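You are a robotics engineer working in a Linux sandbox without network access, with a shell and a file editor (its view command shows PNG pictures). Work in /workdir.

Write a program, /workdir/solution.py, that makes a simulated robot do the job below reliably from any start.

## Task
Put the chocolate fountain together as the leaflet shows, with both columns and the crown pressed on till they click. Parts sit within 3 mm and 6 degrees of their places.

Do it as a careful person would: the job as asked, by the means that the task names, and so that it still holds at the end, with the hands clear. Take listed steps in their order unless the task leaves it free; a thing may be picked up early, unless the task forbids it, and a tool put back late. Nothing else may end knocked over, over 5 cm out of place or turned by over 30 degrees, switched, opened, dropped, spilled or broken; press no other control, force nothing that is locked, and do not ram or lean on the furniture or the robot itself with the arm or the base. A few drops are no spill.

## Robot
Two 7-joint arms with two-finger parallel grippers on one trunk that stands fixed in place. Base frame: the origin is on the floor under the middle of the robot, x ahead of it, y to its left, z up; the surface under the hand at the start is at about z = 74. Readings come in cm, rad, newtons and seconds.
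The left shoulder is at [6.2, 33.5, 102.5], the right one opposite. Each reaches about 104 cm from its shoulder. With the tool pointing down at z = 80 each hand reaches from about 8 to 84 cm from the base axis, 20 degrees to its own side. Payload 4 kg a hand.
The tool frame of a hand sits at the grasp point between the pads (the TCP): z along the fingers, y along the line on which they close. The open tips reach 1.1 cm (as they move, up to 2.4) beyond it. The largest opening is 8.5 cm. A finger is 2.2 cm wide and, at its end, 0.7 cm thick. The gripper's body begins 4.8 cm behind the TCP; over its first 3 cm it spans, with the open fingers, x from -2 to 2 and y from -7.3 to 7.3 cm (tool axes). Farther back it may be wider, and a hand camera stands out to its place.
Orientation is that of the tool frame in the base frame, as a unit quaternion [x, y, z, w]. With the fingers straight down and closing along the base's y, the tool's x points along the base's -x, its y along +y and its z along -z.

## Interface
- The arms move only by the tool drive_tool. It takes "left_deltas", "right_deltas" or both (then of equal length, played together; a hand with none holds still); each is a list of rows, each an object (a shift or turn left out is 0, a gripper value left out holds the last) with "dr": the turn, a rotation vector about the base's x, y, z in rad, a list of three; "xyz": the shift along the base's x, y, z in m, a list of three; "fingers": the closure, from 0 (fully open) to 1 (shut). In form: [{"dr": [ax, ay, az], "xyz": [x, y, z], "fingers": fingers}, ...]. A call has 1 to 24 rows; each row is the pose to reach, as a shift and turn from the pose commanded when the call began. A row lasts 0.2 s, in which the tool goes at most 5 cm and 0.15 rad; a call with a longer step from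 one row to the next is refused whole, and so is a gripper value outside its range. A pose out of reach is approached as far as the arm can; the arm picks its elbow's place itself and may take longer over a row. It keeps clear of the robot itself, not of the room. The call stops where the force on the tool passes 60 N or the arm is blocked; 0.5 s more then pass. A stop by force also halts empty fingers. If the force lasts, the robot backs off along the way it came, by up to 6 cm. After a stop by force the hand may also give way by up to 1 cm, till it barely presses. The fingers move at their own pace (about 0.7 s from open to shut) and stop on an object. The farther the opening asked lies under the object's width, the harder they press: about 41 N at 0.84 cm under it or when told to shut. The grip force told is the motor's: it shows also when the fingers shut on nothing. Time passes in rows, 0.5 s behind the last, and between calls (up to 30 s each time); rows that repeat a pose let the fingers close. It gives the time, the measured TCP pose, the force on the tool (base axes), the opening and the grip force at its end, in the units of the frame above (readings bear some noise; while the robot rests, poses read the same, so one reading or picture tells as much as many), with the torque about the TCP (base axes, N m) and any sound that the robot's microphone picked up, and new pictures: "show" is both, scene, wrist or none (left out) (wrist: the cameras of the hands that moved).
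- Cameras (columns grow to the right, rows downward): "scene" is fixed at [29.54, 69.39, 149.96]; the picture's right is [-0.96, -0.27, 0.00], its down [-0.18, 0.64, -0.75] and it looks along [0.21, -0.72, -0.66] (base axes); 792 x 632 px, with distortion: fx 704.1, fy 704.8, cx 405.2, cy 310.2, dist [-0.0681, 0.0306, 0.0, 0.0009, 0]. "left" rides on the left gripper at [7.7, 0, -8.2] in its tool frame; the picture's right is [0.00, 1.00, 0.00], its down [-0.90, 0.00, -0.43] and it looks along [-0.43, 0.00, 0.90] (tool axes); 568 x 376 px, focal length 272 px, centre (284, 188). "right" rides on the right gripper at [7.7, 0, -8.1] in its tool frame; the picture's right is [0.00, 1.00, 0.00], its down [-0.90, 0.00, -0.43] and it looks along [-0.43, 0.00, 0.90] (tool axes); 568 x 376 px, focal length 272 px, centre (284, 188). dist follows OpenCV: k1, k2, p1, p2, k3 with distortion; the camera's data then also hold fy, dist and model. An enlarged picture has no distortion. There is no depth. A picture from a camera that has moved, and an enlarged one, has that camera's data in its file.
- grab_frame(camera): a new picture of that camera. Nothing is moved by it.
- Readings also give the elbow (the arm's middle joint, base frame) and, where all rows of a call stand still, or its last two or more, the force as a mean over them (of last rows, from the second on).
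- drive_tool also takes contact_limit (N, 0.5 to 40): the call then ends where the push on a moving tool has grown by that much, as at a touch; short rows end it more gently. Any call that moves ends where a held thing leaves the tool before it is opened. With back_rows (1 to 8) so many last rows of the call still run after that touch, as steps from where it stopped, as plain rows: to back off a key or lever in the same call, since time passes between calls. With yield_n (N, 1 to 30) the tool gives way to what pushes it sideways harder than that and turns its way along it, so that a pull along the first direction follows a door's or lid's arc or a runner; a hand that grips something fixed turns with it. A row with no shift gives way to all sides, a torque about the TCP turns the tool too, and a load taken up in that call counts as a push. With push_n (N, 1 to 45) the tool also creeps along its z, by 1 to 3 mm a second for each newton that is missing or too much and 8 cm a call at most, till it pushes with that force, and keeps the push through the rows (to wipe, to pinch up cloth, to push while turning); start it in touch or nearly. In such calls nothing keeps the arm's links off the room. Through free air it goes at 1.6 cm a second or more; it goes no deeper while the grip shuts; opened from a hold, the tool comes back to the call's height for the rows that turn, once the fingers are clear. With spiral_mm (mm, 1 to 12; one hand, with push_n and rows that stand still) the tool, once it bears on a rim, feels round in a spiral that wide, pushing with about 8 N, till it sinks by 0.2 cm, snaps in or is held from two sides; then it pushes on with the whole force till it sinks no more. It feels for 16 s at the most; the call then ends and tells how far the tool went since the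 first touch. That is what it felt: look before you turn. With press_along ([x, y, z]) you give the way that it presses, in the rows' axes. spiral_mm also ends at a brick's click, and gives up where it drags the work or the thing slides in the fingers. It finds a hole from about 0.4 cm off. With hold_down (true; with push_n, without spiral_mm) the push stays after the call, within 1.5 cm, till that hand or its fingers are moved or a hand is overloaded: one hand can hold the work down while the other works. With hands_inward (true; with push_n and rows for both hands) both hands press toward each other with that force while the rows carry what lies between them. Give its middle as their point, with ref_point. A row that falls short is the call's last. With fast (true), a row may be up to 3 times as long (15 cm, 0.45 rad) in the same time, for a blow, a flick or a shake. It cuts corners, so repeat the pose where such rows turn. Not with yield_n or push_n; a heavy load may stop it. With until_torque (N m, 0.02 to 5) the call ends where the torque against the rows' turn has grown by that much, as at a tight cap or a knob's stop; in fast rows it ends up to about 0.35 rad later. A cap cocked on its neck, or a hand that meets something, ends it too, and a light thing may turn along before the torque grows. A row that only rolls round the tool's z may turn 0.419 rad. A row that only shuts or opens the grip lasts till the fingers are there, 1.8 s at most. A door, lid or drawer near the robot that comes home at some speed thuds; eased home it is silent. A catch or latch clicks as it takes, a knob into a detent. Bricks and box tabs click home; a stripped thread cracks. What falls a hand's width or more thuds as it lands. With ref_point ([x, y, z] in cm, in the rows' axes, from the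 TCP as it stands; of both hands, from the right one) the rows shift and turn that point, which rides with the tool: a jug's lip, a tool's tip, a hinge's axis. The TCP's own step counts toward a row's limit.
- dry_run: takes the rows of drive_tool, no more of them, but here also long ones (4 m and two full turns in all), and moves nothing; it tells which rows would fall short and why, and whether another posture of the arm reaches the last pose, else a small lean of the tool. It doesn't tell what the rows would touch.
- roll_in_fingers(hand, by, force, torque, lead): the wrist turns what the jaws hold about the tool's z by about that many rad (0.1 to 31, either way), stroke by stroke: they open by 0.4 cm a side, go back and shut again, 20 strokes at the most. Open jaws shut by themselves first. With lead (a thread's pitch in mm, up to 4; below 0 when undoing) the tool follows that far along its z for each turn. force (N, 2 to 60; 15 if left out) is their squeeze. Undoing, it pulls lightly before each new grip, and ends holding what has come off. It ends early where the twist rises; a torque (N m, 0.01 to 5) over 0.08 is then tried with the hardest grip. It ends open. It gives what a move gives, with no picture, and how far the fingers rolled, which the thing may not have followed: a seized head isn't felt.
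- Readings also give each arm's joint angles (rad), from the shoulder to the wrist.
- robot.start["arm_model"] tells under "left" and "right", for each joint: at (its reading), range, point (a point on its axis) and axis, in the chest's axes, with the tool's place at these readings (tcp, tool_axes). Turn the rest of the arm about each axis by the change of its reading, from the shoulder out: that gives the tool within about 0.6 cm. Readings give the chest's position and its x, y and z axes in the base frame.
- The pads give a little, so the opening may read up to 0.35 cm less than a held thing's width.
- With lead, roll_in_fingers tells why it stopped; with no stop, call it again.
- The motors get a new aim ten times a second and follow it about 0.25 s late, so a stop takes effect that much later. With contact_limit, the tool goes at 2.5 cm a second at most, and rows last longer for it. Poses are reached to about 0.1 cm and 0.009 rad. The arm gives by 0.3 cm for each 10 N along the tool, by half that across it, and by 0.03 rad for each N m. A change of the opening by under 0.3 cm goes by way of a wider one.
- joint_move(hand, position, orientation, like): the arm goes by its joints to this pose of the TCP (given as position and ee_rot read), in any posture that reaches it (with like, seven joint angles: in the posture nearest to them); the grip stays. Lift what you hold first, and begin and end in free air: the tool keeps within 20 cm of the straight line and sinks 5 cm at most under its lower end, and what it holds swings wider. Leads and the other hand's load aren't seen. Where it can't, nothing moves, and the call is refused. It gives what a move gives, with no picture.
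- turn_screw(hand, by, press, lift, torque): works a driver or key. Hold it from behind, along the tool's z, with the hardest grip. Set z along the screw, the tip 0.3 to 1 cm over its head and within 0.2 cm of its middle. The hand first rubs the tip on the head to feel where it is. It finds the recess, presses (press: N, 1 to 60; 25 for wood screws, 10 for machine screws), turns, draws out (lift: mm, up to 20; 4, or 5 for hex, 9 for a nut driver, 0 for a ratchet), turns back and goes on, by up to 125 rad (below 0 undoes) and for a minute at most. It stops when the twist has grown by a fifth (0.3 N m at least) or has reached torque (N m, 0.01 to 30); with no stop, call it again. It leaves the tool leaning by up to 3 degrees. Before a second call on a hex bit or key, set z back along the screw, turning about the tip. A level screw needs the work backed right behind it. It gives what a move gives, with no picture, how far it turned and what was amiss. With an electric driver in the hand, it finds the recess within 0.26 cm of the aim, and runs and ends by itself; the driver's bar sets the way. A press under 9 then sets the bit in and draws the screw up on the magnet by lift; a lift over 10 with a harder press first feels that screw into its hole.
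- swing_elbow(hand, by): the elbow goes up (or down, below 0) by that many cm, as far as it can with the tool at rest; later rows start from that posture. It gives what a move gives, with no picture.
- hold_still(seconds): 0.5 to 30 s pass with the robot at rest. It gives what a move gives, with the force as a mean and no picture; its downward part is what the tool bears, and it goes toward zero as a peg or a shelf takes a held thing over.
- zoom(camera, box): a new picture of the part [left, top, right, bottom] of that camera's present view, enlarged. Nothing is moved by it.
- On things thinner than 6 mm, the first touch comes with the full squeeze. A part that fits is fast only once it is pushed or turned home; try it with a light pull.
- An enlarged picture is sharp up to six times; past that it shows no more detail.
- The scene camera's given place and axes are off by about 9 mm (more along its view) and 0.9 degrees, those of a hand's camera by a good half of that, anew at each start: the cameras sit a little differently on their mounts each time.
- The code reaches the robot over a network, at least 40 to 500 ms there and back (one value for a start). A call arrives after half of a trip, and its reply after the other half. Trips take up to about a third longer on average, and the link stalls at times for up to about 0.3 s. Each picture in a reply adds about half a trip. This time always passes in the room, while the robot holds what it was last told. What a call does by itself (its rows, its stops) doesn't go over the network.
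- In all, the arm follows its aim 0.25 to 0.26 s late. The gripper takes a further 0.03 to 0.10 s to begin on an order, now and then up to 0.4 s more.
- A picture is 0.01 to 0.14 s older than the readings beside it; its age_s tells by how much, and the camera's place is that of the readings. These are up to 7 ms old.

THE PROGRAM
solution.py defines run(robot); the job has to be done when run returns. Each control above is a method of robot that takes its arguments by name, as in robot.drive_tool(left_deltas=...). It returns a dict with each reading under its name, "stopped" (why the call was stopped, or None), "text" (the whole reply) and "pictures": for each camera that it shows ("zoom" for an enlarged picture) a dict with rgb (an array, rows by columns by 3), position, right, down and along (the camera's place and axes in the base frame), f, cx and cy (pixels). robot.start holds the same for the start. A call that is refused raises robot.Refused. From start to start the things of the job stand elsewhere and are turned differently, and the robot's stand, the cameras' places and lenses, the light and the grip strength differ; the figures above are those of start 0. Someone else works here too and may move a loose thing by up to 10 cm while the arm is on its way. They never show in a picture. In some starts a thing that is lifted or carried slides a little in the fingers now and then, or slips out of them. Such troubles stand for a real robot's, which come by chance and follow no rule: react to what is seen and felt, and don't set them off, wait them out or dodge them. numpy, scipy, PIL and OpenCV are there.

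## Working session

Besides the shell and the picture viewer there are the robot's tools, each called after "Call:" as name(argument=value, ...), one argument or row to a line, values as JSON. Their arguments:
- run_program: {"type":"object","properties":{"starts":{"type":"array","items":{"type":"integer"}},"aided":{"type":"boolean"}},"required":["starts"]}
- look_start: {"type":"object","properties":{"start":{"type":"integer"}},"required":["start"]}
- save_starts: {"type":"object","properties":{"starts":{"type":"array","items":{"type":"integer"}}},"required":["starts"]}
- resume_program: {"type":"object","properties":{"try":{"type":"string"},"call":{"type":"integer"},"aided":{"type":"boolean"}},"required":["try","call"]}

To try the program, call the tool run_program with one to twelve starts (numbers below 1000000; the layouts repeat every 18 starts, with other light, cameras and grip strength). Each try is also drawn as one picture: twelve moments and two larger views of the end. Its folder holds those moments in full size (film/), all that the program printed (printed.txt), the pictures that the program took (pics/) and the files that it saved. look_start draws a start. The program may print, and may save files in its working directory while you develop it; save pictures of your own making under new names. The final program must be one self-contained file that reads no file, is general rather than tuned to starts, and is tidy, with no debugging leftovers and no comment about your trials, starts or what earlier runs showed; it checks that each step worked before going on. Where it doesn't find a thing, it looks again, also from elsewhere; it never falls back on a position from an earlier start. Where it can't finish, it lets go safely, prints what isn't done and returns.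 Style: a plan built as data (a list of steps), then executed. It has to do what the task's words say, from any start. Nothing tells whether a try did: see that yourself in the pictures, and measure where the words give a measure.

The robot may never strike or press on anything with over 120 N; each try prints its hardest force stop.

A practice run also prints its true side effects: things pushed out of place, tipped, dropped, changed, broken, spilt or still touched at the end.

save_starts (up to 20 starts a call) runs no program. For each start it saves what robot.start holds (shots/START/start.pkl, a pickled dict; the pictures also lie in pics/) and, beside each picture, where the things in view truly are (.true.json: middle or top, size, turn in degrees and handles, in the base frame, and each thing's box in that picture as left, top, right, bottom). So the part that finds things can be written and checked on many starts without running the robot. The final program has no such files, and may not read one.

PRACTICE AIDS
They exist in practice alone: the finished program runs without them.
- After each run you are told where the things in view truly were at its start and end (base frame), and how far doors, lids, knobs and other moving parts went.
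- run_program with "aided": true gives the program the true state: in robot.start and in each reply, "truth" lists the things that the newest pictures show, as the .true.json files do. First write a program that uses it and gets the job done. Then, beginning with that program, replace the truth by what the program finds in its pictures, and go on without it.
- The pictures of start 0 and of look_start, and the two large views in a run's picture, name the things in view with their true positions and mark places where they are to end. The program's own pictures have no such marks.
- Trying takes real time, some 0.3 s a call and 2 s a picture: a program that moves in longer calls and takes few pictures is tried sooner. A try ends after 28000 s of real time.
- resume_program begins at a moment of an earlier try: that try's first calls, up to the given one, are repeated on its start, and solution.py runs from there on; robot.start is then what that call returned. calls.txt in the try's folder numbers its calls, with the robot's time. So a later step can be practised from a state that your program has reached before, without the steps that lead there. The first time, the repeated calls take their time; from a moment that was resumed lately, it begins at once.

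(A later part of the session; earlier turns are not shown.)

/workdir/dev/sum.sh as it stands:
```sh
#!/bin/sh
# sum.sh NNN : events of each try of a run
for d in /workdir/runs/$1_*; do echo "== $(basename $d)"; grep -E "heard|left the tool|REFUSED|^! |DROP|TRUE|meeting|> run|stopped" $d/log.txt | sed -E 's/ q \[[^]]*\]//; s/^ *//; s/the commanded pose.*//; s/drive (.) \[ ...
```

Call:
run_program(
  starts=[36,37,38,39,40,41,42,43,44,45,46,47],
  aided=true,
)

```text
start 36: the program ran to its end; ended at 862 s after 505 calls; force stops 0; side effects: none; picture: runs/031_start36/film.png
truly, at the start (base frame, cm): fountain base middle [65.1, -10.8, 79.1], turned -45.0 degrees; fountain basin middle [65.7, 11.1, 76.0], turned -88.0 degrees; fountain auger middle [48.7, 4.1, 82.7], turned -102.0 degrees; large fountain tier middle [69.5, -32.5, 75.6], turned 89.0 degrees; middle fountain tier middle [54.4, -36.0, 76.0], turned -100.0 degrees; small fountain tier middle [47.7, -18.4, 75.2], turned -130.0 degrees; lower fountain column middle [45.9, 20.4, 78.7], turned -171.0 degrees; upper fountain column middle [52.4, 31.8, 77.9], turned -158.0 degrees; fountain crown middle [74.5, -45.0, 75.3], turned 79.0 degrees; peg stand middle [48.7, 4.1, 75.4], turned -102.0 degrees
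truly, at the end (base frame, cm): fountain base middle [65.1, -10.8, 79.1], turned -45.0 degrees; fountain basin middle [65.3, -10.6, 83.0], turned -53.0 degrees; fountain auger middle [65.3, -10.6, 90.2], turned -136.0 degrees; large fountain tier middle [65.4, -10.6, 86.8], turned 114.0 degrees; middle fountain tier middle [65.2, -10.7, 92.0], turned -151.0 degrees; small fountain tier middle [65.3, -10.6, 94.4], turned -84.0 degrees; lower fountain column middle [65.3, -10.6, 86.2], turned 120.0 degrees; upper fountain column middle [65.3, -10.6, 93.3], turned 122.0 degrees; fountain crown middle [65.3, -10.6, 97.3], turned 74.0 degrees; toadstool biscuit middle [58.7, 49.5, 77.9], turned -90.0 degrees; short fir biscuit middle [63.7, 49.5, 78.7], turned -90.0 degrees; wafer roll middle [53.7, 49.5, 76.3], turned -90.0 degrees; pointed fir biscuit middle [68.7, 49.5, 79.5], turned -90.0 degrees; short biscuit rack middle [61.2, 49.5, 75.0], turned -90.0 degrees; toadstool lock pin middle [59.8, -82.1, 77.0], turned -90.0 degrees
small tier: the small tier isn't where it was
small tier: the small tier isn't where it was
The fountain is together.

start 37: the program ran to its end; ended at 936 s after 511 calls; force stops 0; side effects: none; picture: runs/031_start37/film.png
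truly, at the start (base frame, cm): fountain base middle [66.9, -2.2, 79.1], turned 163.0 degrees; fountain basin middle [66.8, 20.0, 76.0], turned -98.0 degrees; fountain auger middle [49.1, 8.8, 82.7], turned -76.0 degrees; large fountain tier middle [68.7, -25.3, 75.6], turned -110.0 degrees; middle fountain tier middle [50.2, -29.6, 76.0], turned 154.0 degrees; small fountain tier middle [48.5, -16.1, 75.2], turned 60.0 degrees; lower fountain column middle [47.1, 20.9, 78.7], turned 3.0 degrees; upper fountain column middle [57.7, 33.8, 77.9], turned 1.0 degrees; fountain crown middle [69.5, -40.9, 75.3], turned 97.0 degrees; peg stand middle [49.1, 8.8, 75.4], turned -76.0 degrees; fountain leaflet middle [88.3, -0.5, 87.3], turned -90.0 degrees
truly, at the end (base frame, cm): fountain base middle [66.9, -2.2, 79.1], turned 163.0 degrees; fountain basin middle [66.8, -2.4, 83.0], turned -118.0 degrees; fountain auger middle [66.9, -2.5, 90.2], turned -107.0 degrees; large fountain tier middle [66.9, -2.4, 86.8], turned -77.0 degrees; middle fountain tier middle [66.8, -2.4, 92.0], turned -120.0 degrees; small fountain tier middle [66.8, -2.5, 94.4], turned 125.0 degrees; lower fountain column middle [66.8, -2.4, 86.2], turned -55.0 degrees; upper fountain column middle [66.8, -2.4, 93.3], turned 23.0 degrees; fountain crown middle [66.8, -2.4, 97.3], turned 92.0 degrees; toadstool biscuit middle [58.7, 54.5, 77.9], turned -90.0 degrees; wafer roll middle [53.7, 54.5, 76.3], turned -90.0 degrees; short fir biscuit middle [63.7, 54.5, 78.7], turned -90.0 degrees; pointed fir biscuit middle [68.7, 54.5, 79.5], turned -90.0 degrees; toadstool lock pin middle [59.8, -77.1, 77.0], turned -90.0 degrees; short biscuit rack middle [61.2, 54.5, 75.0], turned -90.0 degrees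; pin block middle [59.8, -77.1, 75.7], turned -90.0 degrees
middle tier: it slipped out of the fingers
The fountain is together.

start 38: the program ran to its end; ended at 767 s after 423 calls; force stops 0; side effects: none; picture: runs/031_start38/film.png
truly, at the start (base frame, cm): fountain base middle [61.8, 5.0, 79.1], turned 82.0 degrees; fountain basin middle [64.8, 30.3, 76.0], turned -89.0 degrees; fountain auger middle [48.4, 19.4, 82.7], turned -88.0 degrees; large fountain tier middle [68.2, -12.6, 75.6], turned -78.0 degrees; middle fountain tier middle [52.2, -19.1, 76.0], turned -90.0 degrees; small fountain tier middle [47.4, 1.8, 75.2], turned 89.0 degrees; lower fountain column middle [44.4, 38.2, 78.7], turned -133.0 degrees; upper fountain column middle [57.0, 46.0, 77.9], turned 47.0 degrees; fountain crown middle [67.7, -30.9, 75.3], turned 52.0 degrees; peg stand middle [48.4, 19.4, 75.4], turned -88.0 degrees
truly, at the end (base frame, cm): fountain base middle [61.8, 5.0, 79.1], turned 82.0 degrees; fountain basin middle [61.6, 5.0, 83.0], turned -46.0 degrees; fountain auger middle [61.6, 5.0, 90.2], turned -100.0 degrees; large fountain tier middle [61.7, 5.0, 86.8], turned -107.0 degrees; middle fountain tier middle [61.6, 5.0, 92.0], turned -22.0 degrees; small fountain tier middle [61.6, 5.1, 94.4], turned 124.0 degrees; lower fountain column middle [61.6, 5.0, 86.2], turned -81.0 degrees; upper fountain column middle [61.6, 5.0, 93.3], turned 58.0 degrees; fountain crown middle [61.6, 5.0, 97.3], turned 109.0 degrees; toadstool biscuit middle [58.7, 64.5, 77.9], turned -90.0 degrees; toadstool lock pin middle [59.8, -67.1, 77.0], turned -90.0 degrees; wafer roll middle [53.7, 64.5, 76.3], turned -90.0 degrees; short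 fir biscuit middle [63.7, 64.5, 78.7], turned -90.0 degrees; pointed fir biscuit middle [68.7, 64.5, 79.5], turned -90.0 degrees; pin block middle [59.8, -67.1, 75.7], turned -90.0 degrees; short biscuit rack middle [61.2, 64.5, 75.0], turned -90.0 degrees
The fountain is together.

start 39: the program ran to its end; ended at 1168 s after 577 calls; force stops 0; side effects: none; picture: runs/031_start39/film.png
truly, at the start (base frame, cm): fountain base middle [61.4, 4.6, 79.1], turned -75.0 degrees; fountain basin middle [66.8, 28.7, 76.0], turned -175.0 degrees; fountain auger middle [50.8, 21.7, 82.7], turned -89.0 degrees; large fountain tier middle [67.1, -17.1, 75.6], turned -91.0 degrees; middle fountain tier middle [60.4, -32.7, 76.0], turned 178.0 degrees; small fountain tier middle [50.3, -19.2, 75.2], turned 146.0 degrees; lower fountain column middle [47.6, 44.7, 78.7], turned 166.0 degrees; upper fountain column middle [45.8, -1.7, 77.9], turned 5.0 degrees; fountain crown middle [73.3, -30.1, 75.3], turned -38.0 degrees; peg stand middle [50.8, 21.7, 75.4], turned -89.0 degrees
truly, at the end (base frame, cm): fountain base middle [61.4, 4.6, 79.1], turned -75.0 degrees; fountain basin middle [61.7, 4.6, 83.0], turned -135.0 degrees; fountain auger middle [61.7, 4.6, 90.2], turned -78.0 degrees; large fountain tier middle [61.8, 4.6, 86.8], turned -60.0 degrees; middle fountain tier middle [61.6, 4.6, 92.0], turned -109.0 degrees; small fountain tier middle [61.6, 4.6, 94.4], turned -143.0 degrees; lower fountain column middle [61.7, 4.6, 86.2], turned -163.0 degrees; upper fountain column middle [61.7, 4.6, 93.3], turned -13.0 degrees; fountain crown middle [61.7, 4.6, 97.3], turned 10.0 degrees; toadstool biscuit middle [58.7, 64.5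, 77.9], turned -90.0 degrees; toadstool lock pin middle [59.8, -67.1, 77.0], turned -90.0 degrees; wafer roll middle [53.7, 64.5, 76.3], turned -90.0 degrees; short fir biscuit middle [63.7, 64.5, 78.7], turned -90.0 degrees; pin block middle [59.8, -67.1, 75.7], turned -90.0 degrees; short biscuit rack middle [61.2, 64.5, 75.0], turned -90.0 degrees
basin: the basin isn't where it was
The fountain is together.

start 40: the program ran to its end; ended at 789 s after 407 calls; force stops 0; side effects: none; picture: runs/031_start40/film.png
truly, at the start (base frame, cm): fountain base middle [63.0, -1.0, 79.1], turned 167.0 degrees; fountain basin middle [62.2, 18.5, 76.0], turned -90.0 degrees; fountain auger middle [41.7, 12.7, 82.7], turned -95.0 degrees; large fountain tier middle [56.8, -20.6, 75.6], turned -175.0 degrees; middle fountain tier middle [51.1, -37.1, 76.0], turned 139.0 degrees; small fountain tier middle [43.7, -7.5, 75.2], turned -102.0 degrees; lower fountain column middle [44.4, 21.5, 78.7], turned 49.0 degrees; upper fountain column middle [47.9, 34.9, 77.9], turned 111.0 degrees; fountain crown middle [67.5, -32.8, 75.3], turned -161.0 degrees; peg stand middle [41.7, 12.7, 75.4], turned -95.0 degrees
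truly, at the end (base frame, cm): fountain base middle [63.0, -1.0, 79.1], turned 167.0 degrees; fountain basin middle [63.0, -1.3, 83.0], turned -124.0 degrees; fountain auger middle [63.0, -1.2, 90.2], turned -102.0 degrees; large fountain tier middle [63.0, -1.3, 86.8], turned -125.0 degrees; middle fountain tier middle [63.0, -1.2, 92.0], turned 91.0 degrees; small fountain tier middle [63.1, -1.3, 94.4], turned -127.0 degrees; lower fountain column middle [63.0, -1.3, 86.2], turned -10.0 degrees; upper fountain column middle [63.0, -1.3, 93.3], turned 148.0 degrees; fountain crown middle [63.0, -1.3, 97.3], turned -106.0 degrees; short fir biscuit middle [58.7, 54.5, 78.7], turned -90.0 degrees; pointed fir biscuit middle [63.7, 54.5, 79.5], turned -90.0 degrees; toadstool lock pin middle [54.8, -77.1, 77.0], turned -90.0 degrees; short biscuit rack middle [56.2, 54.5, 75.0], turned -90.0 degrees; pin block middle [54.8, -77.1, 75.7], turned -90.0 degrees
The fountain is together.

start 41: the program ran to its end; ended at 1063 s after 605 calls; force stops 0; side effects: none; picture: runs/031_start41/film.png
truly, at the start (base frame, cm): fountain base middle [65.7, -1.3, 79.1], turned 107.0 degrees; fountain basin middle [81.5, 28.1, 76.0], turned -93.0 degrees; fountain auger middle [65.1, 26.4, 82.7], turned -80.0 degrees; large fountain tier middle [84.9, -14.4, 75.6], turned -95.0 degrees; middle fountain tier middle [67.3, -19.1, 76.0], turned -87.0 degrees; small fountain tier middle [84.5, 3.8, 75.2], turned -129.0 degrees; lower fountain column middle [59.5, 35.3, 78.7], turned 94.0 degrees; upper fountain column middle [74.5, 47.5, 77.9], turned 55.0 degrees; fountain crown middle [70.6, -34.0, 75.3], turned 62.0 degrees; peg stand middle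 [65.1, 26.4, 75.4], turned -80.0 degrees
truly, at the end (base frame, cm): fountain base middle [65.7, -1.3, 79.1], turned 107.0 degrees; fountain basin middle [65.5, -1.3, 83.0], turned -72.0 degrees; fountain auger middle [65.5, -1.4, 90.2], turned -73.0 degrees; large fountain tier middle [65.6, -1.3, 86.8], turned -96.0 degrees; middle fountain tier middle [65.5, -1.3, 92.0], turned -115.0 degrees; small fountain tier middle [65.5, -1.3, 94.4], turned -84.0 degrees; lower fountain column middle [65.5, -1.3, 86.2], turned 113.0 degrees; upper fountain column middle [65.5, -1.3, 93.3], turned 51.0 degrees; fountain crown middle [65.5, -1.3, 97.3], turned 62.0 degrees; wafer roll middle [68.7, 64.5, 76.3], turned -90.0 degrees; toadstool biscuit middle [73.7, 64.5, 77.9], turned -90.0 degrees
The fountain is together.

start 42: the program ran to its end; ended at 783 s after 459 calls; force stops 0; side effects: none; picture: runs/031_start42/film.png
truly, at the start (base frame, cm): fountain base middle [62.9, 12.2, 79.1], turned -82.0 degrees; fountain basin middle [66.6, 35.6, 76.0], turned -86.0 degrees; fountain auger middle [48.8, 30.5, 82.7], turned -97.0 degrees; large fountain tier middle [67.8, -6.8, 75.6], turned -108.0 degrees; middle fountain tier middle [61.4, -23.1, 76.0], turned 3.0 degrees; small fountain tier middle [48.9, -4.9, 75.2], turned 3.0 degrees; lower fountain column middle [47.8, 22.1, 78.7], turned 122.0 degrees; upper fountain column middle [46.5, 45.2, 77.9], turned 37.0 degrees; fountain crown middle [74.7, -26.7, 75.3], turned 54.0 degrees; peg stand middle [48.8, 30.5, 75.4], turned -97.0 degrees
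truly, at the end (base frame, cm): fountain basin middle [63.1, 12.2, 83.0], turned -42.0 degrees; fountain auger middle [63.2, 12.2, 90.2], turned -80.0 degrees; large fountain tier middle [63.2, 12.2, 86.8], turned -100.0 degrees; middle fountain tier middle [63.1, 12.2, 92.0], turned 69.0 degrees; small fountain tier middle [63.1, 12.2, 94.4], turned -2.0 degrees; lower fountain column middle [63.1, 12.2, 86.2], turned 84.0 degrees; upper fountain column middle [63.1, 12.2, 93.3], turned 68.0 degrees; fountain crown middle [63.1, 12.2, 97.3], turned 107.0 degrees; toadstool lock pin middle [59.8, -62.1, 77.0], turned -90.0 degrees; pin block middle [59.8, -62.1, 75.7], turned -90.0 degrees
The fountain is together.

start 43: the program ran to its end; ended at 704 s after 393 calls; force stops 0; side effects: none; picture: runs/031_start43/film.png
truly, at the start (base frame, cm): fountain base middle [47.7, -2.0, 79.1], turned -87.0 degrees; fountain basin middle [52.1, 22.3, 76.0], turned -93.0 degrees; fountain auger middle [31.3, 13.1, 82.7], turned -91.0 degrees; large fountain tier middle [51.9, -22.7, 75.6], turned 87.0 degrees; middle fountain tier middle [35.0, -29.6, 76.0], turned -135.0 degrees; small fountain tier middle [27.6, 2.2, 75.2], turned -138.0 degrees; lower fountain column middle [38.4, 42.4, 78.7], turned 45.0 degrees; upper fountain column middle [34.8, 25.8, 77.9], turned 5.0 degrees; fountain crown middle [66.2, -32.8, 75.3], turned -14.0 degrees; peg stand middle [31.3, 13.1, 75.4], turned -91.0 degrees; fountain leaflet middle [73.1, 2.5, 87.3], turned -90.0 degrees; short fir biscuit middle [48.7, 54.5, 78.7], turned -90.0 degrees; pointed fir biscuit middle [53.7, 54.5, 79.5], turned -90.0 degrees; toadstool biscuit middle [43.7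, 54.5, 77.9], turned -90.0 degrees; short biscuit rack middle [46.2, 54.5, 75.0], turned -90.0 degrees; wafer roll middle [38.7, 54.5, 76.3], turned -90.0 degrees
truly, at the end (base frame, cm): fountain base middle [47.7, -2.0, 79.1], turned -87.0 degrees; fountain basin middle [48.0, -2.0, 83.0], turned -151.0 degrees; fountain auger middle [47.9, -2.0, 90.2], turned -177.0 degrees; large fountain tier middle [47.9, -2.0, 86.8], turned 24.0 degrees; middle fountain tier middle [48.0, -2.0, 92.0], turned -23.0 degrees; small fountain tier middle [48.0, -2.0, 94.4], turned -106.0 degrees; lower fountain column middle [48.0, -2.0, 86.2], turned 90.0 degrees; upper fountain column middle [48.0, -2.0, 93.3], turned -94.0 degrees; fountain crown middle [48.0, -2.0, 97.3], turned 37.0 degrees; short fir biscuit middle [48.7, 54.5, 78.7], turned -90.0 degrees; toadstool biscuit middle [43.7, 54.5, 77.9], turned -90.0 degrees; short biscuit rack middle [46.2, 54.5, 75.0], turned -90.0 degrees; wafer roll middle [38.7, 54.5, 76.3], turned -90.0 degrees; toadstool lock pin middle [44.8, -77.1, 77.0], turned -90.0 degrees; gingerbread roof panel middle [53.7, 69.8, 75.1], turned -90.0 degrees; pin block middle [44.8, -77.1, 75.7], turned -90.0 degrees
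The fountain is together.

start 44: the program ran to its end; ended at 1046 s after 521 calls; force stops 0; side effects: none; picture: runs/031_start44/film.png
truly, at the start (base frame, cm): fountain base middle [58.2, -7.2, 79.1], turned -176.0 degrees; fountain basin middle [60.7, 18.4, 76.0], turned 86.0 degrees; fountain auger middle [42.6, 5.9, 82.7], turned -95.0 degrees; large fountain tier middle [59.9, -31.6, 75.6], turned 136.0 degrees; middle fountain tier middle [42.0, -31.9, 76.0], turned -136.0 degrees; small fountain tier middle [41.1, -7.0, 75.2], turned -24.0 degrees; lower fountain column middle [41.7, 16.0, 78.7], turned 28.0 degrees; upper fountain column middle [46.1, 28.2, 77.9], turned 78.0 degrees; fountain crown middle [54.4, -45.9, 75.3], turned 27.0 degrees; peg stand middle [42.6, 5.9, 75.4], turned -95.0 degrees; fountain leaflet middle [82.3, -16.3, 87.3], turned -87.0 degrees; toadstool biscuit middle [53.7, 49.5, 77.9], turned -90.0 degrees
truly, at the end (base frame, cm): fountain base middle [58.2, -7.2, 79.1], turned -176.0 degrees; fountain basin middle [58.3, -7.4, 83.0], turned 45.0 degrees; fountain auger middle [58.2, -7.4, 90.2], turned -85.0 degrees; large fountain tier middle [58.4, -7.5, 86.8], turned -171.0 degrees; middle fountain tier middle [58.3, -7.4, 92.0], turned -52.0 degrees; small fountain tier middle [58.3, -7.5, 94.4], turned -48.0 degrees; lower fountain column middle [58.3, -7.4, 86.2], turned 10.0 degrees; upper fountain column middle [58.3, -7.4, 93.3], turned -14.0 degrees; fountain crown middle [58.3, -7.4, 97.3], turned 2.0 degrees; toadstool biscuit middle [53.7, 49.5, 77.9], turned -90.0 degrees; short fir biscuit middle [58.7, 49.5, 78.7], turned -90.0 degrees; pointed fir biscuit middle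 [63.7, 49.5, 79.5], turned -90.0 degrees; wafer roll middle [48.7, 49.5, 76.3], turned -90.0 degrees; gingerbread roof panel middle [47.7, 64.8, 75.1], turned -90.0 degrees; short biscuit rack middle [56.2, 49.5, 75.0], turned -90.0 degrees; gingerbread roof panel middle [63.7, 64.8, 75.1], turned -90.0 degrees
The fountain is together.

start 45: the program ran to its end; ended at 921 s after 433 calls; force stops 0; side effects: none; picture: runs/031_start45/film.png
truly, at the start (base frame, cm): fountain base middle [54.8, 3.9, 79.1], turned 77.0 degrees; fountain basin middle [57.7, 29.4, 76.0], turned -168.0 degrees; fountain auger middle [36.8, 5.0, 82.7], turned -88.0 degrees; large fountain tier middle [56.2, -24.4, 75.6], turned -85.0 degrees; middle fountain tier middle [43.9, -40.5, 76.0], turned -7.0 degrees; small fountain tier middle [39.4, -25.6, 75.2], turned 16.0 degrees; lower fountain column middle [37.8, -8.6, 78.7], turned 41.0 degrees; upper fountain column middle [32.5, 24.3, 77.9], turned -43.0 degrees; fountain crown middle [68.4, -38.5, 75.3], turned 60.0 degrees; peg stand middle [36.8, 5.0, 75.4], turned -88.0 degrees; fountain leaflet middle [77.9, -6.0, 87.3], turned -88.0 degrees
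truly, at the end (base frame, cm): fountain base middle [54.8, 3.9, 79.1], turned 77.0 degrees; fountain basin middle [54.6, 3.9, 83.0], turned 139.0 degrees; fountain auger middle [54.5, 3.9, 90.2], turned -105.0 degrees; large fountain tier middle [54.6, 3.9, 86.8], turned -32.0 degrees; middle fountain tier middle [54.6, 3.9, 92.0], turned -54.0 degrees; small fountain tier middle [54.6, 4.0, 94.4], turned 117.0 degrees; lower fountain column middle [54.6, 3.9, 86.2], turned 50.0 degrees; upper fountain column middle [54.6, 3.9, 93.3], turned -130.0 degrees; fountain crown middle [54.6, 3.9, 97.3], turned 58.0 degrees; short fir biscuit middle [53.7, 54.5, 78.7], turned -90.0 degrees; toadstool biscuit middle [48.7, 54.5, 77.9], turned -90.0 degrees; pointed fir biscuit middle [58.7, 54.5, 79.5], turned -90.0 degrees; wafer roll middle [43.7, 54.5, 76.3], turned -90.0 degrees; short biscuit rack middle [51.2, 54.5, 75.0], turned -90.0 degrees; toadstool lock pin middle [49.8, -77.1, 77.0], turned -90.0 degrees; pin block middle [49.8, -77.1, 75.7], turned -90.0 degrees
The fountain is together.

start 46: the program ran to its end; ended at 828 s after 442 calls; force stops 0; side effects: none; picture: runs/031_start46/film.png
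truly, at the start (base frame, cm): fountain base middle [58.2, -1.7, 79.1], turned -177.0 degrees; fountain basin middle [60.7, 18.0, 76.0], turned -98.0 degrees; fountain auger middle [44.6, 3.6, 82.7], turned -95.0 degrees; large fountain tier middle [63.7, -21.5, 75.6], turned -93.0 degrees; middle fountain tier middle [45.0, -37.1, 76.0], turned -104.0 degrees; small fountain tier middle [45.9, -21.6, 75.2], turned -56.0 degrees; lower fountain column middle [41.4, 27.9, 78.7], turned 47.0 degrees; upper fountain column middle [53.3, 34.9, 77.9], turned 146.0 degrees; fountain crown middle [60.2, -40.0, 75.3], turned 78.0 degrees; peg stand middle [44.6, 3.6, 75.4], turned -95.0 degrees
truly, at the end (base frame, cm): fountain base middle [58.2, -1.7, 79.1], turned -177.0 degrees; fountain basin middle [58.3, -2.0, 83.0], turned -123.0 degrees; fountain auger middle [58.2, -2.0, 90.2], turned -89.0 degrees; large fountain tier middle [58.3, -2.0, 86.8], turned -132.0 degrees; middle fountain tier middle [58.3, -1.9, 92.0], turned -159.0 degrees; small fountain tier middle [58.4, -2.0, 94.4], turned 20.0 degrees; lower fountain column middle [58.3, -2.0, 86.2], turned -31.0 degrees; upper fountain column middle [58.3, -2.0, 93.3], turned 170.0 degrees; fountain crown middle [58.3, -2.0, 97.3], turned 58.0 degrees; toadstool biscuit middle [53.7, 54.5, 77.9], turned -90.0 degrees; short fir biscuit middle [58.7, 54.5, 78.7], turned -90.0 degrees; pointed fir biscuit middle [63.7, 54.5, 79.5], turned -90.0 degrees; wafer roll middle [48.7, 54.5, 76.3], turned -90.0 degrees; toadstool lock pin middle [54.8, -77.1, 77.0], turned -90.0 degrees; short biscuit rack middle [56.2, 54.5, 75.0], turned -90.0 degrees; gingerbread roof panel middle [47.7, 69.8, 75.1], turned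 -90.0 degrees
The fountain is together.

start 47: the program ran to its end; ended at 1104 s after 613 calls; force stops 0; side effects: none; picture: runs/031_start47/film.png
truly, at the start (base frame, cm): fountain base middle [65.6, 14.4, 79.1], turned 95.0 degrees; fountain basin middle [68.9, 48.3, 76.0], turned 22.0 degrees; fountain auger middle [63.8, 29.2, 82.7], turned -105.0 degrees; large fountain tier middle [61.6, -10.1, 75.6], turned -93.0 degrees; middle fountain tier middle [51.6, -24.6, 76.0], turned -10.0 degrees; small fountain tier middle [48.9, -6.1, 75.2], turned 14.0 degrees; lower fountain column middle [46.7, 14.1, 78.7], turned 147.0 degrees; upper fountain column middle [43.6, 33.0, 77.9], turned -22.0 degrees; fountain crown middle [67.0, -29.2, 75.3], turned -112.0 degrees; peg stand middle [63.8, 29.2, 75.4], turned -105.0 degrees
truly, at the end (base frame, cm): fountain base middle [65.6, 14.4, 79.1], turned 95.0 degrees; fountain basin middle [65.4, 14.4, 83.0], turned 50.0 degrees; fountain auger middle [65.3, 14.3, 90.2], turned -84.0 degrees; large fountain tier middle [65.5, 14.4, 86.8], turned -83.0 degrees; middle fountain tier middle [65.4, 14.3, 92.0], turned 74.0 degrees; small fountain tier middle [65.3, 14.4, 94.4], turned 5.0 degrees; lower fountain column middle [65.4, 14.4, 86.2], turned 122.0 degrees; upper fountain column middle [65.4, 14.4, 93.3], turned -89.0 degrees; fountain crown middle [65.4, 14.4, 97.3], turned -50.0 degrees; toadstool lock pin middle [59.8, -62.1, 77.0], turned -90.0 degrees; toadstool biscuit middle [58.7, 69.5, 77.9], turned -90.0 degrees; wafer roll middle [53.7, 69.5, 76.3], turned -90.0 degrees; short fir biscuit middle [63.7, 69.5, 78.7], turned -90.0 degrees; pin block middle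 [59.8, -62.1, 75.7], turned -90.0 degrees; pointed fir biscuit middle [68.7, 69.5, 79.5], turned -90.0 degrees; short biscuit rack middle [61.2, 69.5, 75.0], turned -90.0 degrees
upper column: the upper column isn't where it was
The fountain is together.
```

```bash
cd /workdir; dev/sum.sh 031 | cut -c1-140
```

```text
== 031_start36
bas aug low (snap#188) lar upp 
   #275 r [ 65.07 -10.69  99.82] F [-0.9  0.1  1.4] w 2.320 g 0 | heard: snap, pop
(snap#314) mid 
   #346 r [ 64.65 -10.83  96.79] F [ 1.  -0.1 -0.4] w 4.270 g 20 | heard: pop
(snap#404) sma 
   ! run Trouble("the small tier isn't where it was")
sma 
   ! run Trouble("the small tier isn't where it was")
sma cro (snap#497) 
== 031_start37
bas aug low (snap#183) lar upp (snap#267) mid 
   REFUSED drive_tool Trouble('it slipped out of the fingers')

   ! run Trouble('it slipped out of the fingers')
mid sma 
   #375 r [66.16 -2.69 97.14] F [ 0.4  0.7 -0.5] w 4.160 g 34 | heard: pop

   #400 r [66.91 -2.33 96.27] F [ 0.   0.  -0.4] w 6.260 g 0 | r3 the held thing left the tool; 

   #425 r [66.9  -2.43 96.4 ] F [0.3 0.2 0.9] w 6.230 g 0 | r3 the held thing left the tool; 
(snap#449) cro (snap#502) 
== 031_start38
bas aug low (snap#173) lar upp (snap#255) 
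   #256 l [ 61.26   5.14 100.78] F [ 0.   0.1 -0.6] w 2.400 g 0 | heard: pop
(snap#297) mid sma cro (snap#415) 
== 031_start39
bas 
   ! run Trouble("the basin isn't where it was")
bas aug low (snap#200) lar upp (snap#295) mid sma 
   #361 r [61.02  4.32 97.05] F [ 1.  -0.3  1.7] w 4.200 g 27 | heard: pop
(snap#437) cro 
   #478 r [61.1   4.39 99.56] F [ 1.5  0.2 -0.3] w 5.470 g 27 | heard: pop
(snap#497) 
   #541 l [61.79  4.53 96.48] F [0.  0.2 0.1] w 6.240 g 0 | r3 the held thing left the tool; 
(snap#566) 
== 031_start40
bas aug low (snap#186) lar upp (snap#278) mid sma cro (snap#399) 
== 031_start41
bas aug low (snap#187) lar upp (snap#282) 
   #283 r [ 65.23  -1.4  100.67] F [-0.1  0.6  0.6] w 2.330 g 0 | heard: pop
(snap#328) mid 
   #370 r [64.68 -1.61 96.85] F [-0.1  0.3 -0.9] w 4.140 g 44 | heard: pop
(snap#436) sma cro 
   #508 r [64.98 -1.46 99.61] F [ 0.1 -0.8  0. ] w 5.450 g 40 | heard: pop
(snap#525) 
   #570 r [65.54 -1.24 96.45] F [-0.7 -0.2  0.6] w 6.240 g 0 | r3 the held thing left the tool; 
(snap#594) 
== 031_start42
bas aug low (snap#179) lar upp (snap#259) mid sma cro 
   #364 r [62.59 11.81 99.66] F [-0.4 -0.1  0.4] w 5.400 g 41 | heard: pop
(snap#383) 
   #428 l [63.25 12.27 96.43] F [ 0.4 -0.4  0.5] w 6.230 g 0 | r3 the held thing left the tool; 
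(snap#450) 
== 031_start43
bas aug low (snap#189) lar upp (snap#281) mid sma cro (snap#385) 
== 031_start44
bas aug low (snap#190) lar upp 
   #285 r [58.18 -7.54 99.82] F [-0.1  0.6  2.5] w 2.360 g 0 | heard: snap, pop
(snap#326) mid sma cro 
   #430 r [58.08 -7.58 99.54] F [-0.9  0.   1.2] w 5.390 g 19 | heard: pop
(snap#446) (snap#510) 
== 031_start45
bas aug low (snap#175) lar upp (snap#265) 
   #266 l [ 54.39   4.   100.72] F [-0.1  0.4 -0.5] w 2.390 g 0 | heard: pop
(snap#306) mid sma cro (snap#425) 
== 031_start46
bas aug low (snap#179) lar upp (snap#276) 
   #277 r [ 58.08  -2.04 100.64] F [-0.2  0.   0.6] w 2.290 g 0 | heard: pop
(snap#318) mid sma cro (snap#434) 
== 031_start47
bas aug low (snap#171) lar upp 
   ! run Trouble("the upper column isn't where it was")
upp 
   #307 l [65.16 14.28 99.83] F [-0.9  0.8  3.5] w 2.350 g 0 | heard: snap, pop
(snap#350) mid 
   #390 r [64.81 13.91 94.64] F [-0.3  0.9  0.2] w 4.210 g 39 | heard: pop
(snap#452) sma cro 
   #540 l [ 65.16  14.43 100.99] F [ 0.  -0.1  3.4] w 4.740 g 0 | heard: snap, pop

   #583 l [65.41 14.34 96.27] F [-0.1  0.2  0.4] w 6.240 g 0 | r3 the held thing left the tool; 
(snap#604) 
```

```bash
cd /workdir && show(){ grep -E "^ *#($2) " runs/031_start$1/log.txt | sed -E 's/ q \[[^]]*\]//; s/^ *//; s/\{contact_limit:/{/' | cut -c1-150; echo; }; show 36 '27[1-7]'; show 38 '25[1-7]'; show 41 '27[8-9]|28[0-4]'; show 47 '30[3-8]'; show 40 '27[4-9]'; show 43 '27[8-9]|28[0-2]'; grep -h "heard" runs/031_start3[68]/calls.txt | head -5 | cut -c1-300; sed -n 270,277p runs/031_start36/calls.txt | cut -c1-200
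```

```text
#271 drive r [ 0.    0.   -0.11]  -> [ 65.22 -10.75 100.22]y12.4t151.7 F [ 0.2  0.4 -0.8] w 2.320 g 0
#272 drive r [ 0.    0.   -0.11]  -> [ 65.2  -10.71 100.13]y12.4t151.7 F [-0.2  0.   0.1] w 2.320 g 0
#273 drive r [ 0.    0.   -0.11]  -> [ 65.19 -10.74 100.02]y12.4t151.7 F [ 0.7 -0.8  0. ] w 2.320 g 0
#274 drive r [ 0.    0.   -0.11]  -> [ 65.17 -10.65  99.95]y12.4t151.6 F [-0.3 -0.1  0.9] w 2.320 g 0
#275 drive r [ 0.    0.   -0.11]  -> [ 65.07 -10.69  99.82]y12.4t151.6 F [-0.9  0.1  1.4] w 2.320 g 0 | heard: snap, pop
#276 drive r [0. 0. 1.]  -> [ 65.08 -10.66 100.81]y12.4t151.6 F [ 0.4 -0.3  1.5] w 2.320 g 0
#277 drive r []  -> [ 65.08 -10.65 100.8 ]y12.6t151.6 F [-0.2  0.4  0. ] w 3.700 g 0

#251 drive l [ 0.   -0.   -0.11]  -> [ 61.31   5.12 100.18]y-16.3t151.4 F [ 0.2 -0.5  0.1] w 2.400 g 0
#252 drive l [ 0.   -0.   -0.11]  -> [ 61.31   5.13 100.07]y-16.3t151.4 F [ 0.1 -0.6  0.5] w 2.400 g 0
#253 drive l [ 0.   -0.   -0.11]  -> [61.25  5.16 99.95]y-16.3t151.4 F [ 0.   0.  -0.3] w 2.400 g 0
#254 drive l [ 0.   -0.   -0.11]  -> [61.27  5.15 99.91]y-16.4t151.3 F [-0.1  0.1  2.8] w 2.400 g 0
#255 drive l [ 0.   -0.   -0.11]  -> [61.25  5.15 99.83]y-16.4t151.3 F [ 0.7 -0.7  3.4] w 2.400 g 0 | heard: snap
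#256 drive l [0. 0. 1.]  -> [ 61.26   5.14 100.78]y-16.3t151.4 F [ 0.   0.1 -0.6] w 2.400 g 0 | heard: pop
#257 drive l []  -> [ 61.27   5.13 100.78]y-16.3t151.4 F [-0.6 -0.1  0. ] w 3.810 g 0

#278 drive r [ 0.    0.   -0.11]  -> [ 65.17  -1.32 100.09]y18.9t151.4 F [-0.5 -0.5 -0.2] w 2.330 g 0
#279 drive r [ 0.    0.   -0.11]  -> [ 65.17  -1.32 100.1 ]y18.9t151.4 F [ 0.3 -1.1  0.1] w 2.330 g 0
#280 drive r [ 0.    0.   -0.11]  -> [65.19 -1.32 99.95]y18.9t151.4 F [0.6 0.  1.5] w 2.330 g 0
#281 drive r [ 0.    0.   -0.11]  -> [65.17 -1.32 99.93]y18.9t151.3 F [-0.6 -0.5  1.7] w 2.330 g 0
#282 drive r [ 0.    0.   -0.11]  -> [65.19 -1.3  99.83]y18.9t151.3 F [1.2 0.3 3.1] w 2.330 g 0 | heard: snap
#283 drive r [0. 0. 1.]  -> [ 65.23  -1.4  100.67]y18.9t151.4 F [-0.1  0.6  0.6] w 2.330 g 0 | heard: pop
#284 drive r []  -> [ 65.23  -1.4  100.67]y18.9t151.4 F [0.  0.2 0.4] w 3.710 g 0

#303 drive l [ 0.   -0.   -0.11]  -> [ 65.14  14.27 100.18]y-13.6t151.5 F [-0.2 -0.3 -0.7] w 2.350 g 0
#304 drive l [ 0.   -0.   -0.11]  -> [ 65.14  14.27 100.09]y-13.6t151.5 F [ 0.3  0.4 -0.8] w 2.350 g 0
#305 drive l [ 0.   -0.   -0.11]  -> [65.2  14.36 99.94]y-13.6t151.5 F [-0.2 -0.4  0. ] w 2.350 g 0
#306 drive l [ 0.   -0.   -0.11]  -> [65.19 14.36 99.9 ]y-13.6t151.4 F [-0.4 -0.2  1.3] w 2.350 g 0
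#307 drive l [ 0.   -0.   -0.11]  -> [65.16 14.28 99.83]y-13.6t151.4 F [-0.9  0.8  3.5] w 2.350 g 0 | heard: snap, pop
#308 drive l [0. 0. 1.]  -> [ 65.24  14.26 100.7 ]y-13.6t151.5 F [0.2 0.3 0.1] w 2.350 g 0

#274 drive r [ 0.    0.   -0.11]  -> [ 62.83  -1.23 100.12]y22.1t151.4 F [ 0.9  0.5 -0.9] w 2.410 g 0
#275 drive r [ 0.    0.   -0.11]  -> [ 62.82  -1.22 100.04]y22.1t151.4 F [-0.1 -0.5  1.3] w 2.410 g 0
#276 drive r [ 0.    0.   -0.11]  -> [62.81 -1.22 99.93]y22.1t151.4 F [-0.6 -0.5  0.6] w 2.410 g 0
#277 drive r [ 0.    0.   -0.11]  -> [62.8  -1.22 99.91]y22.1t151.4 F [-0.7  0.1  1.5] w 2.410 g 0
#278 drive r [ 0.    0.   -0.11]  -> [62.8  -1.29 99.8 ]y22.1t151.3 F [-0.9 -0.3  2.9] w 2.410 g 1 | heard: snap
#279 drive r [0. 0. 1.]  -> [ 62.83  -1.31 100.67]y22.1t151.4 F [-0.6  0.  -0.2] w 2.410 g 0

#278 drive r [ 0.    0.   -0.11]  -> [ 47.8   -2.13 100.06]y27.4t151.4 F [ 0.3  0.7 -0.3] w 2.400 g 0
#279 drive r [ 0.    0.   -0.11]  -> [47.78 -2.14 99.98]y27.4t151.4 F [ 0.6 -0.2 -0.1] w 2.400 g 0
#280 drive r [ 0.    0.   -0.11]  -> [47.78 -2.12 99.93]y27.4t151.3 F [ 0.1 -0.4  2.9] w 2.400 g 0
#281 drive r [ 0.    0.   -0.11]  -> [47.79 -2.11 99.82]y27.4t151.3 F [ 0.9 -0.3  2.2] w 2.400 g 0 | heard: snap
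#282 drive r [0. 0. 1.]  -> [ 47.78  -2.12 100.68]y27.4t151.4 F [-0.9 -0.3  0.4] w 2.400 g 0

270 499.2 s drive_tool
271 500.5 s drive_tool
272 501.9 s drive_tool
273 503.3 s drive_tool
274 504.6 s drive_tool
275 506.0 s drive_tool
276 507.2 s drive_tool
277 508.3 s drive_tool
```

```bash
cd /workdir && ls dev runs | tr '\n' ' '; echo; for f in dev/e*.py dev/x*.py dev/r*.py; do [ -f $f ] && { echo "--- $f"; head -c 900 $f; }; done; show(){ grep -E -B8 "^ *#($2) " runs/031_start$1/log.txt | sed -E 's/ q \[[^]]*\]//; s/^ *//; s/\{contact_limit:/{/' | cut -c1-170; echo; }; show 36 346; show 39 478; show 47 390
```

```text
dev: common.py dims.py drop.py ed.py hook.py mount0.npy sum.sh t1.py t10.py t11.py t12.py t13.py t14.py t15.py t16.py t2.py t3.py t4.py t5.py t6.py t7.py t8.py t9.py x1.py xc.py  runs: 002_start0 003_start0 004_start0 005_start1 006_start0 006_start11 006_start13 006_start5 006_start7 006_start9 007_start1 007_start7 008_start1 009_start1 010_start1 011_start1 012_start1 013_start1 014_start2 014_start3 014_start4 015_start4 016_start4 017_start4 018_start2 019_start1 020_start1 021_start1 022_start4 022_start6 022_start7 022_start8 023_start10 023_start12 023_start14 023_start15 023_start16 023_start17 023_start23 023_start27 023_start29 023_start31 024_start16 025_start17 026_start29 027_start14 028_start0 029_start10 029_start23 030_start10 030_start14 030_start15 031_start36 031_start37 031_start38 031_start39 031_start40 031_start41 031_start42 031_start43 031_start44 031_start45 031_start46 031_start47 
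--- dev/ed.py
def sub(f,a,b):
    f='/workdir/'+f; s=open(f).read(); assert s.count(a)==1,(f,s.count(a),a); open(f,'w').write(s.replace(a,b))
def span(f,a,b,new):
    f='/workdir/'+f; s=open(f).read(); assert s.count(a)==1,(f,s.count(a),a); i=s.index(a); j=s.index(b,i+1) if b else len(s); open(f,'w').write(s[:i]+new+s[j:])
--- dev/x1.py

def run(robot):
    arms = Arms(robot)
    P = pose_of((52,0,112),(np.pi/2,0,0))
    crown = PLAN[7]
    def best(h, grip, spins):
        return min((P@pose_of(turn=s*UP)@grip for s in spins), key=lambda t: arms.strain(h,t))
    R = best('right', crown.grip(0.6), np.arange(0,6.28,0.1))
    gl = leaning(0,2.5,0.5*UP)@pose_of(-1.2*UP)
    s0 = yaw_of(inverse(P)@R)
    L = best('left', gl, [s0+np.pi/2, s0-np.pi/2])
    note('@', arms.strain('right',R), arms.strain('left',L), arms.posture('right',R), arms.posture('left',L))
    arms.swing('right', nudged(R,(0,-25,0))); arms.swing('left', nudged(L,(0,15,0)))
    arms.set_opening('left',4.3); arms.move('left',L)
    arms.move('right',R@pose_of(-7*UP))
    arms.move('right',R,pace=1,contact_limit=4)
    note('@', arms.tool('right'), R, arms.tool('left'), L)
    arms.look('right'); arms.look('left')
--- dev/xc.py

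def mk(robot, h):
    arms = Arms.__new__(Arms); arms.robot = robot; arms.readings = dict(robot.start); arms.mounts = {h: np.eye(4) for h in HANDS}; arms.clicks = arms.pops = 0; arms.loads = {}
    def show(tag='', base=(66.83, -2.43, 81.4)):
        r = arms.readings
        t = {x['name']: x for x in r.get('truth', [])}
        F = np.array(r[h + '_ft_force']); T = np.array(r[h + '_ft_torque'])
        M = T + np.cross(arms.tool(h)[:3, 3] - base, F) / 100
        note('@', tag, arms.tool(h), 'F', F, 'M', M, *[f"{n.split()[0][:5]+n.split()[-1][:3]}{t[n]['foot_top_z'][0]}/{t[n]['tilt']}" for n in ('fountain basin', 'lower fountain column', 'upper fountain column', 'fountain crown') if n in t],
             *[l[:150] for l in r['text'].split('\n') if not l.startswith(('left', 'right', 'chest', 'time'))])
    def go(d, turn=(0, 0, 0), n=1, still=4, tag='', **k):
        d = np.array(d, fl> thread
> line_up 0
#342 grab v83
in hand <[ 65.19 -10.54  96.92]y-51.1t0.3 347/432=0.79> moved [-0.02 -0.03  0.  ] [0.05 0.05 0.04]
#343 zoom v84
post <[ 65.4  -10.63  89.31]y-79.3t0.0 353/497=0.70>
#344 drive r [ 0.16 -0.06  0.  ] {10} -> [ 64.73 -10.69 101.5 ]y5.9t145.8 F [-0.3 -0.3 -0.8] w 4.270 g 20
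#345 drive r [-0.06 -0.07 -0.72] {4} -> [ 64.66 -10.76 100.63]y5.9t145.8 F [-0.1  0.3 -0.5] w 4.270 g 21
#346 drive r [ 0.    0.   -3.93] {5} -> [ 64.65 -10.83  96.79]y5.9t145.8 F [ 1.  -0.1 -0.4] w 4.270 g 20 | heard: pop

in hand <[61.65  4.57 98.24]y50.4t2.3 284/360=0.77> moved [-0.    0.03  0.08] [ 0.  -2.3  0. ]
#473 drive r [-0.12 -0.05 -0.02] {6} -> [ 61.14   4.39 101.72]y22.9t145.7 F [0.6 0.2 0.4] w 5.470 g 26
#474 grab v108
in hand <[61.75  4.58 98.31]y50.5t2.0 280/350=0.78> moved [-0.02  0.03 -0.  ] [-0.    1.92 -0.  ]
#475 zoom v109
post <[61.74  4.59 89.38]y-17.4t0.0 213/338=0.62>
#476 drive r [-0.02  0.01 -0.78] {4} -> [ 61.13   4.46 100.94]y22.9t145.7 F [0.  0.4 0. ] w 5.470 g 27
#477 drive r [-0.   -0.05  0.  ] {10} -> [ 61.13   4.44 100.96]y22.7t145.7 F [ 1.3 -0.1 -0.7] w 5.470 g 27
#478 drive r [ 0.    0.   -1.32] {5} -> [61.1   4.39 99.56]y22.9t145.7 F [ 1.5  0.2 -0.3] w 5.470 g 27 | heard: pop

post <[65.37 14.42 89.39]y-53.7t0.0 418/592=0.70>
#383 drive r [-0.1   0.15  0.  ] {10} -> [ 64.79  14.   101.58]y32.8t145.6 F [ 0.5 -0.4  0.4] w 4.210 g 39
#384 drive r [-0.01 -0.07 -0.03] {10} -> [ 64.8   13.8  101.56]y32.8t145.6 F [ 0.1 -0.1 -0.4] w 4.210 g 40
#385 drive r [-0.01  0.09 -0.02] {10} -> [ 64.73  13.92 101.55]y32.8t145.6 F [-0.1  0.5 -0.4] w 4.210 g 39
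#386 drive r [ 0.05 -0.01 -0.69] {4} -> [ 64.84  13.99 100.94]y32.8t145.6 F [ 0.2  0.4 -0.7] w 4.210 g 40
#387 drive r [-0.05 -0.06  0.  ] {10} -> [ 64.77  13.92 100.81]y32.8t145.6 F [-0.2  0.4 -0.3] w 4.210 g 39
#388 drive r [ 0.01 -0.01  0.1 ] {10} -> [ 64.76  13.95 100.92]y32.8t145.6 F [ 0.2  0.7 -0.7] w 4.210 g 40
#389 drive r [ 0.    0.   -3.91] {5} -> [64.81 13.94 97.01]y32.8t145.6 F [-1.   0.7 -0.3] w 4.210 g 40
#390 drive r [ 0.    0.   -2.44] {5} -> [64.81 13.91 94.64]y32.9t145.6 F [-0.3  0.9  0.2] w 4.210 g 39 | heard: pop
```

```bash
cd /workdir && cat dev/xc.py | tail -8; for d in runs/00[7-9]_* runs/01* runs/02[01]*; do f=$d/log.txt; [ -f $f ] && { n=$(grep -c "@" $f); echo "== $d $n"; grep "@" $f | grep -B2 "pop" | head -6 | sed -E 's/^ *//' | cut -c1-210; }; done
```

```text
        M = T + np.cross(arms.tool(h)[:3, 3] - base, F) / 100
        note('@', tag, arms.tool(h), 'F', F, 'M', M, *[f"{n.split()[0][:5]+n.split()[-1][:3]}{t[n]['foot_top_z'][0]}/{t[n]['tilt']}" for n in ('fountain basin', 'lower fountain column', 'upper fountain column', 'fountain crown') if n in t],
             *[l[:150] for l in r['text'].split('\n') if not l.startswith(('left', 'right', 'chest', 'time'))])
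    def go(d, turn=(0, 0, 0), n=1, still=4, tag='', **k):
        d = np.array(d, float); turn = np.array(turn, float)
        rows = [{'xyz': (d * (i + 1) / n / 100).tolist(), 'dr': (turn * (i + 1) / n).tolist()} for i in range(n)]
        arms.call('drive_tool', **{h + '_deltas': rows + rows[-1:] * still}, **k); show(tag)
    return arms, go, show
== runs/007_start1 0
== runs/007_start7 0
== runs/008_start1 0
== runs/009_start1 20
== runs/010_start1 39
== runs/011_start1 39
@ press [66.12 -2.14 96.95]y-23.4t145.2 F [-0.6  0.9  1.1] M [-0.13 -0.08  0.01] fountbas81.0/0 lowercol81.4/0 uppercol89.4/0 fountcro74.0/0
@ press [66.1  -2.14 96.94]y-23.4t145.2 F [-0.8  0.6  2.5] M [-0.11 -0.12  0.04] fountbas81.0/0 lowercol81.4/0 uppercol89.4/0 fountcro74.0/0
@ press [66.09 -2.09 96.84]y-23.4t145.3 F [0.  0.4 3. ] M [-0.08  0.06 -0.  ] fountbas81.0/0 lowercol81.4/0 uppercol89.3/0 fountcro74.0/0 heard: snap, pop
== runs/012_start1 27
@ press [66.39 -2.17 99.94]y-23.4t145.2 F [0.  0.  0.1] M [0.   0.02 0.  ] fountbas81.0/0 lowercol81.4/0 uppercol89.4/0 fountcro74.0/0
@ press [66.42 -2.25 99.9 ]y-23.5t145.2 F [-0.4  1.1  2.1] M [-0.18 -0.08  0.01] fountbas81.0/0 lowercol81.4/0 uppercol89.4/0 fountcro74.0/0
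@ press [66.4  -2.22 99.76]y-23.4t145.1 F [-0.2  0.   2.5] M [ 0.04 -0.05  0.03] fountbas81.0/0 lowercol81.4/0 uppercol89.3/0 fountcro74.0/0 heard: snap, pop
== runs/013_start1 31
== runs/014_start2 0
== runs/014_start3 0
== runs/014_start4 0
== runs/015_start4 22
@ press [62.33 -1.48 96.9 ]y21.7t145.4 F [-2.  -1.5  9.4] M [ 0.15 -0.12 -0.05] fountbas81.0/0 lowercol81.4/0 uppercol89.3/0 fountcro74.0/0
@ press [62.33 -1.48 96.9 ]y21.8t145.3 F [-2.3 -0.9 10.2] M [ 0.07 -0.16 -0.  ] fountbas81.0/0 lowercol81.4/0 uppercol89.3/0 fountcro74.0/0
@ press [62.34 -1.47 96.89]y21.8t145.2 F [-2.2 -0.3 10.8] M [-0.01 -0.14  0.03] fountbas81.0/0 lowercol81.4/0 uppercol89.3/0 fountcro74.0/0 heard: pop
== runs/016_start4 14
== runs/017_start4 14
== runs/018_start2 14
@ press [61.11  4.86 99.46]y26.3t145.8 F [ 0.4 -0.4 11.5] M [ 0.81  0.23 -0.02] fountbas81.0/0 lowercol81.4/0 uppercol89.3/0 fountcro96.0/0
@ press [61.18  4.94 99.43]y26.3t145.5 F [-1.5 -0.7 13.1] M [ 0.98 -0.07  0.09] fountbas81.0/0 lowercol81.4/0 uppercol89.3/0 fountcro96.0/1
@ press [61.11  4.92 99.34]y26.3t145.4 F [-1.7 -1.2 16.4] M [ 1.31 -0.07  0.17] fountbas81.0/0 lowercol81.4/0 uppercol89.3/0 fountcro96.0/0 heard: pop
@ press [61.07  4.9  99.19]y26.3t145.2 F [-0.7 -0.9 17.2] M [1.32 0.11 0.08] fountbas81.0/0 lowercol81.4/0 uppercol89.3/0 fountcro96.0/0
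@ press [61.05  4.85 99.08]y26.4t145.1 F [ 0.7  0.1 17.6] M [ 1.13  0.41 -0.04] fountbas81.0/0 lowercol81.4/0 uppercol89.3/0 fountcro96.0/0 heard: snap
@ press [61.08  4.87 98.86]y26.4t145.1 F [-1.1 -0.6 18.6] M [1.3  0.1  0.12] fountbas81.0/0 lowercol81.4/0 uppercol89.3/0 fountcro96.0/0 heard: pop
== runs/019_start1 27
@ press [65.98 -2.07 89.23]y-23.7t127.4 F [-5.5  2.7 16.5] M [-0.19 -0.38 -0.03] fountbas81.0/0 lowercol81.4/0 uppercol89.3/0 fountcro74.0/0
@ up [66.01 -2.04 89.25]y-23.6t128.3 F [ 0.3 -1.7  2. ] M [ 0.06 -0.01 -0.01] fountbas81.0/0 lowercol81.4/0 uppercol89.3/0 fountcro74.0/0
@ top [66.09 -2.15 96.82]y-23.4t144.7 F [ 0.3  0.  -0.2] M [0.01 0.1  0.01] fountbas81.0/0 lowercol81.4/0 uppercol89.3/0 fountcro74.0/0 heard: pop
== runs/020_start1 23
== runs/021_start1 14
@ press [66.1  -2.13 96.78]y-23.3t144.9 F [-0.6  0.5  7.1] M [-0.06 -0.06 -0.01] fountbas81.0/0 lowercol81.4/0 uppercol89.3/0 fountcro74.0/0
@ press [66.12 -2.12 96.67]y-23.3t145.0 F [-1.7 -1.   6.2] M [ 0.15 -0.23  0.03] fountbas81.0/0 lowercol81.4/0 uppercol89.3/0 fountcro74.0/0
@ press [66.13 -2.14 96.59]y-23.3t145.0 F [-1.2 -0.2  6.5] M [ 0.01 -0.15  0.01] fountbas81.0/0 lowercol81.4/0 uppercol89.3/0 fountcro74.0/0 heard: pop
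```

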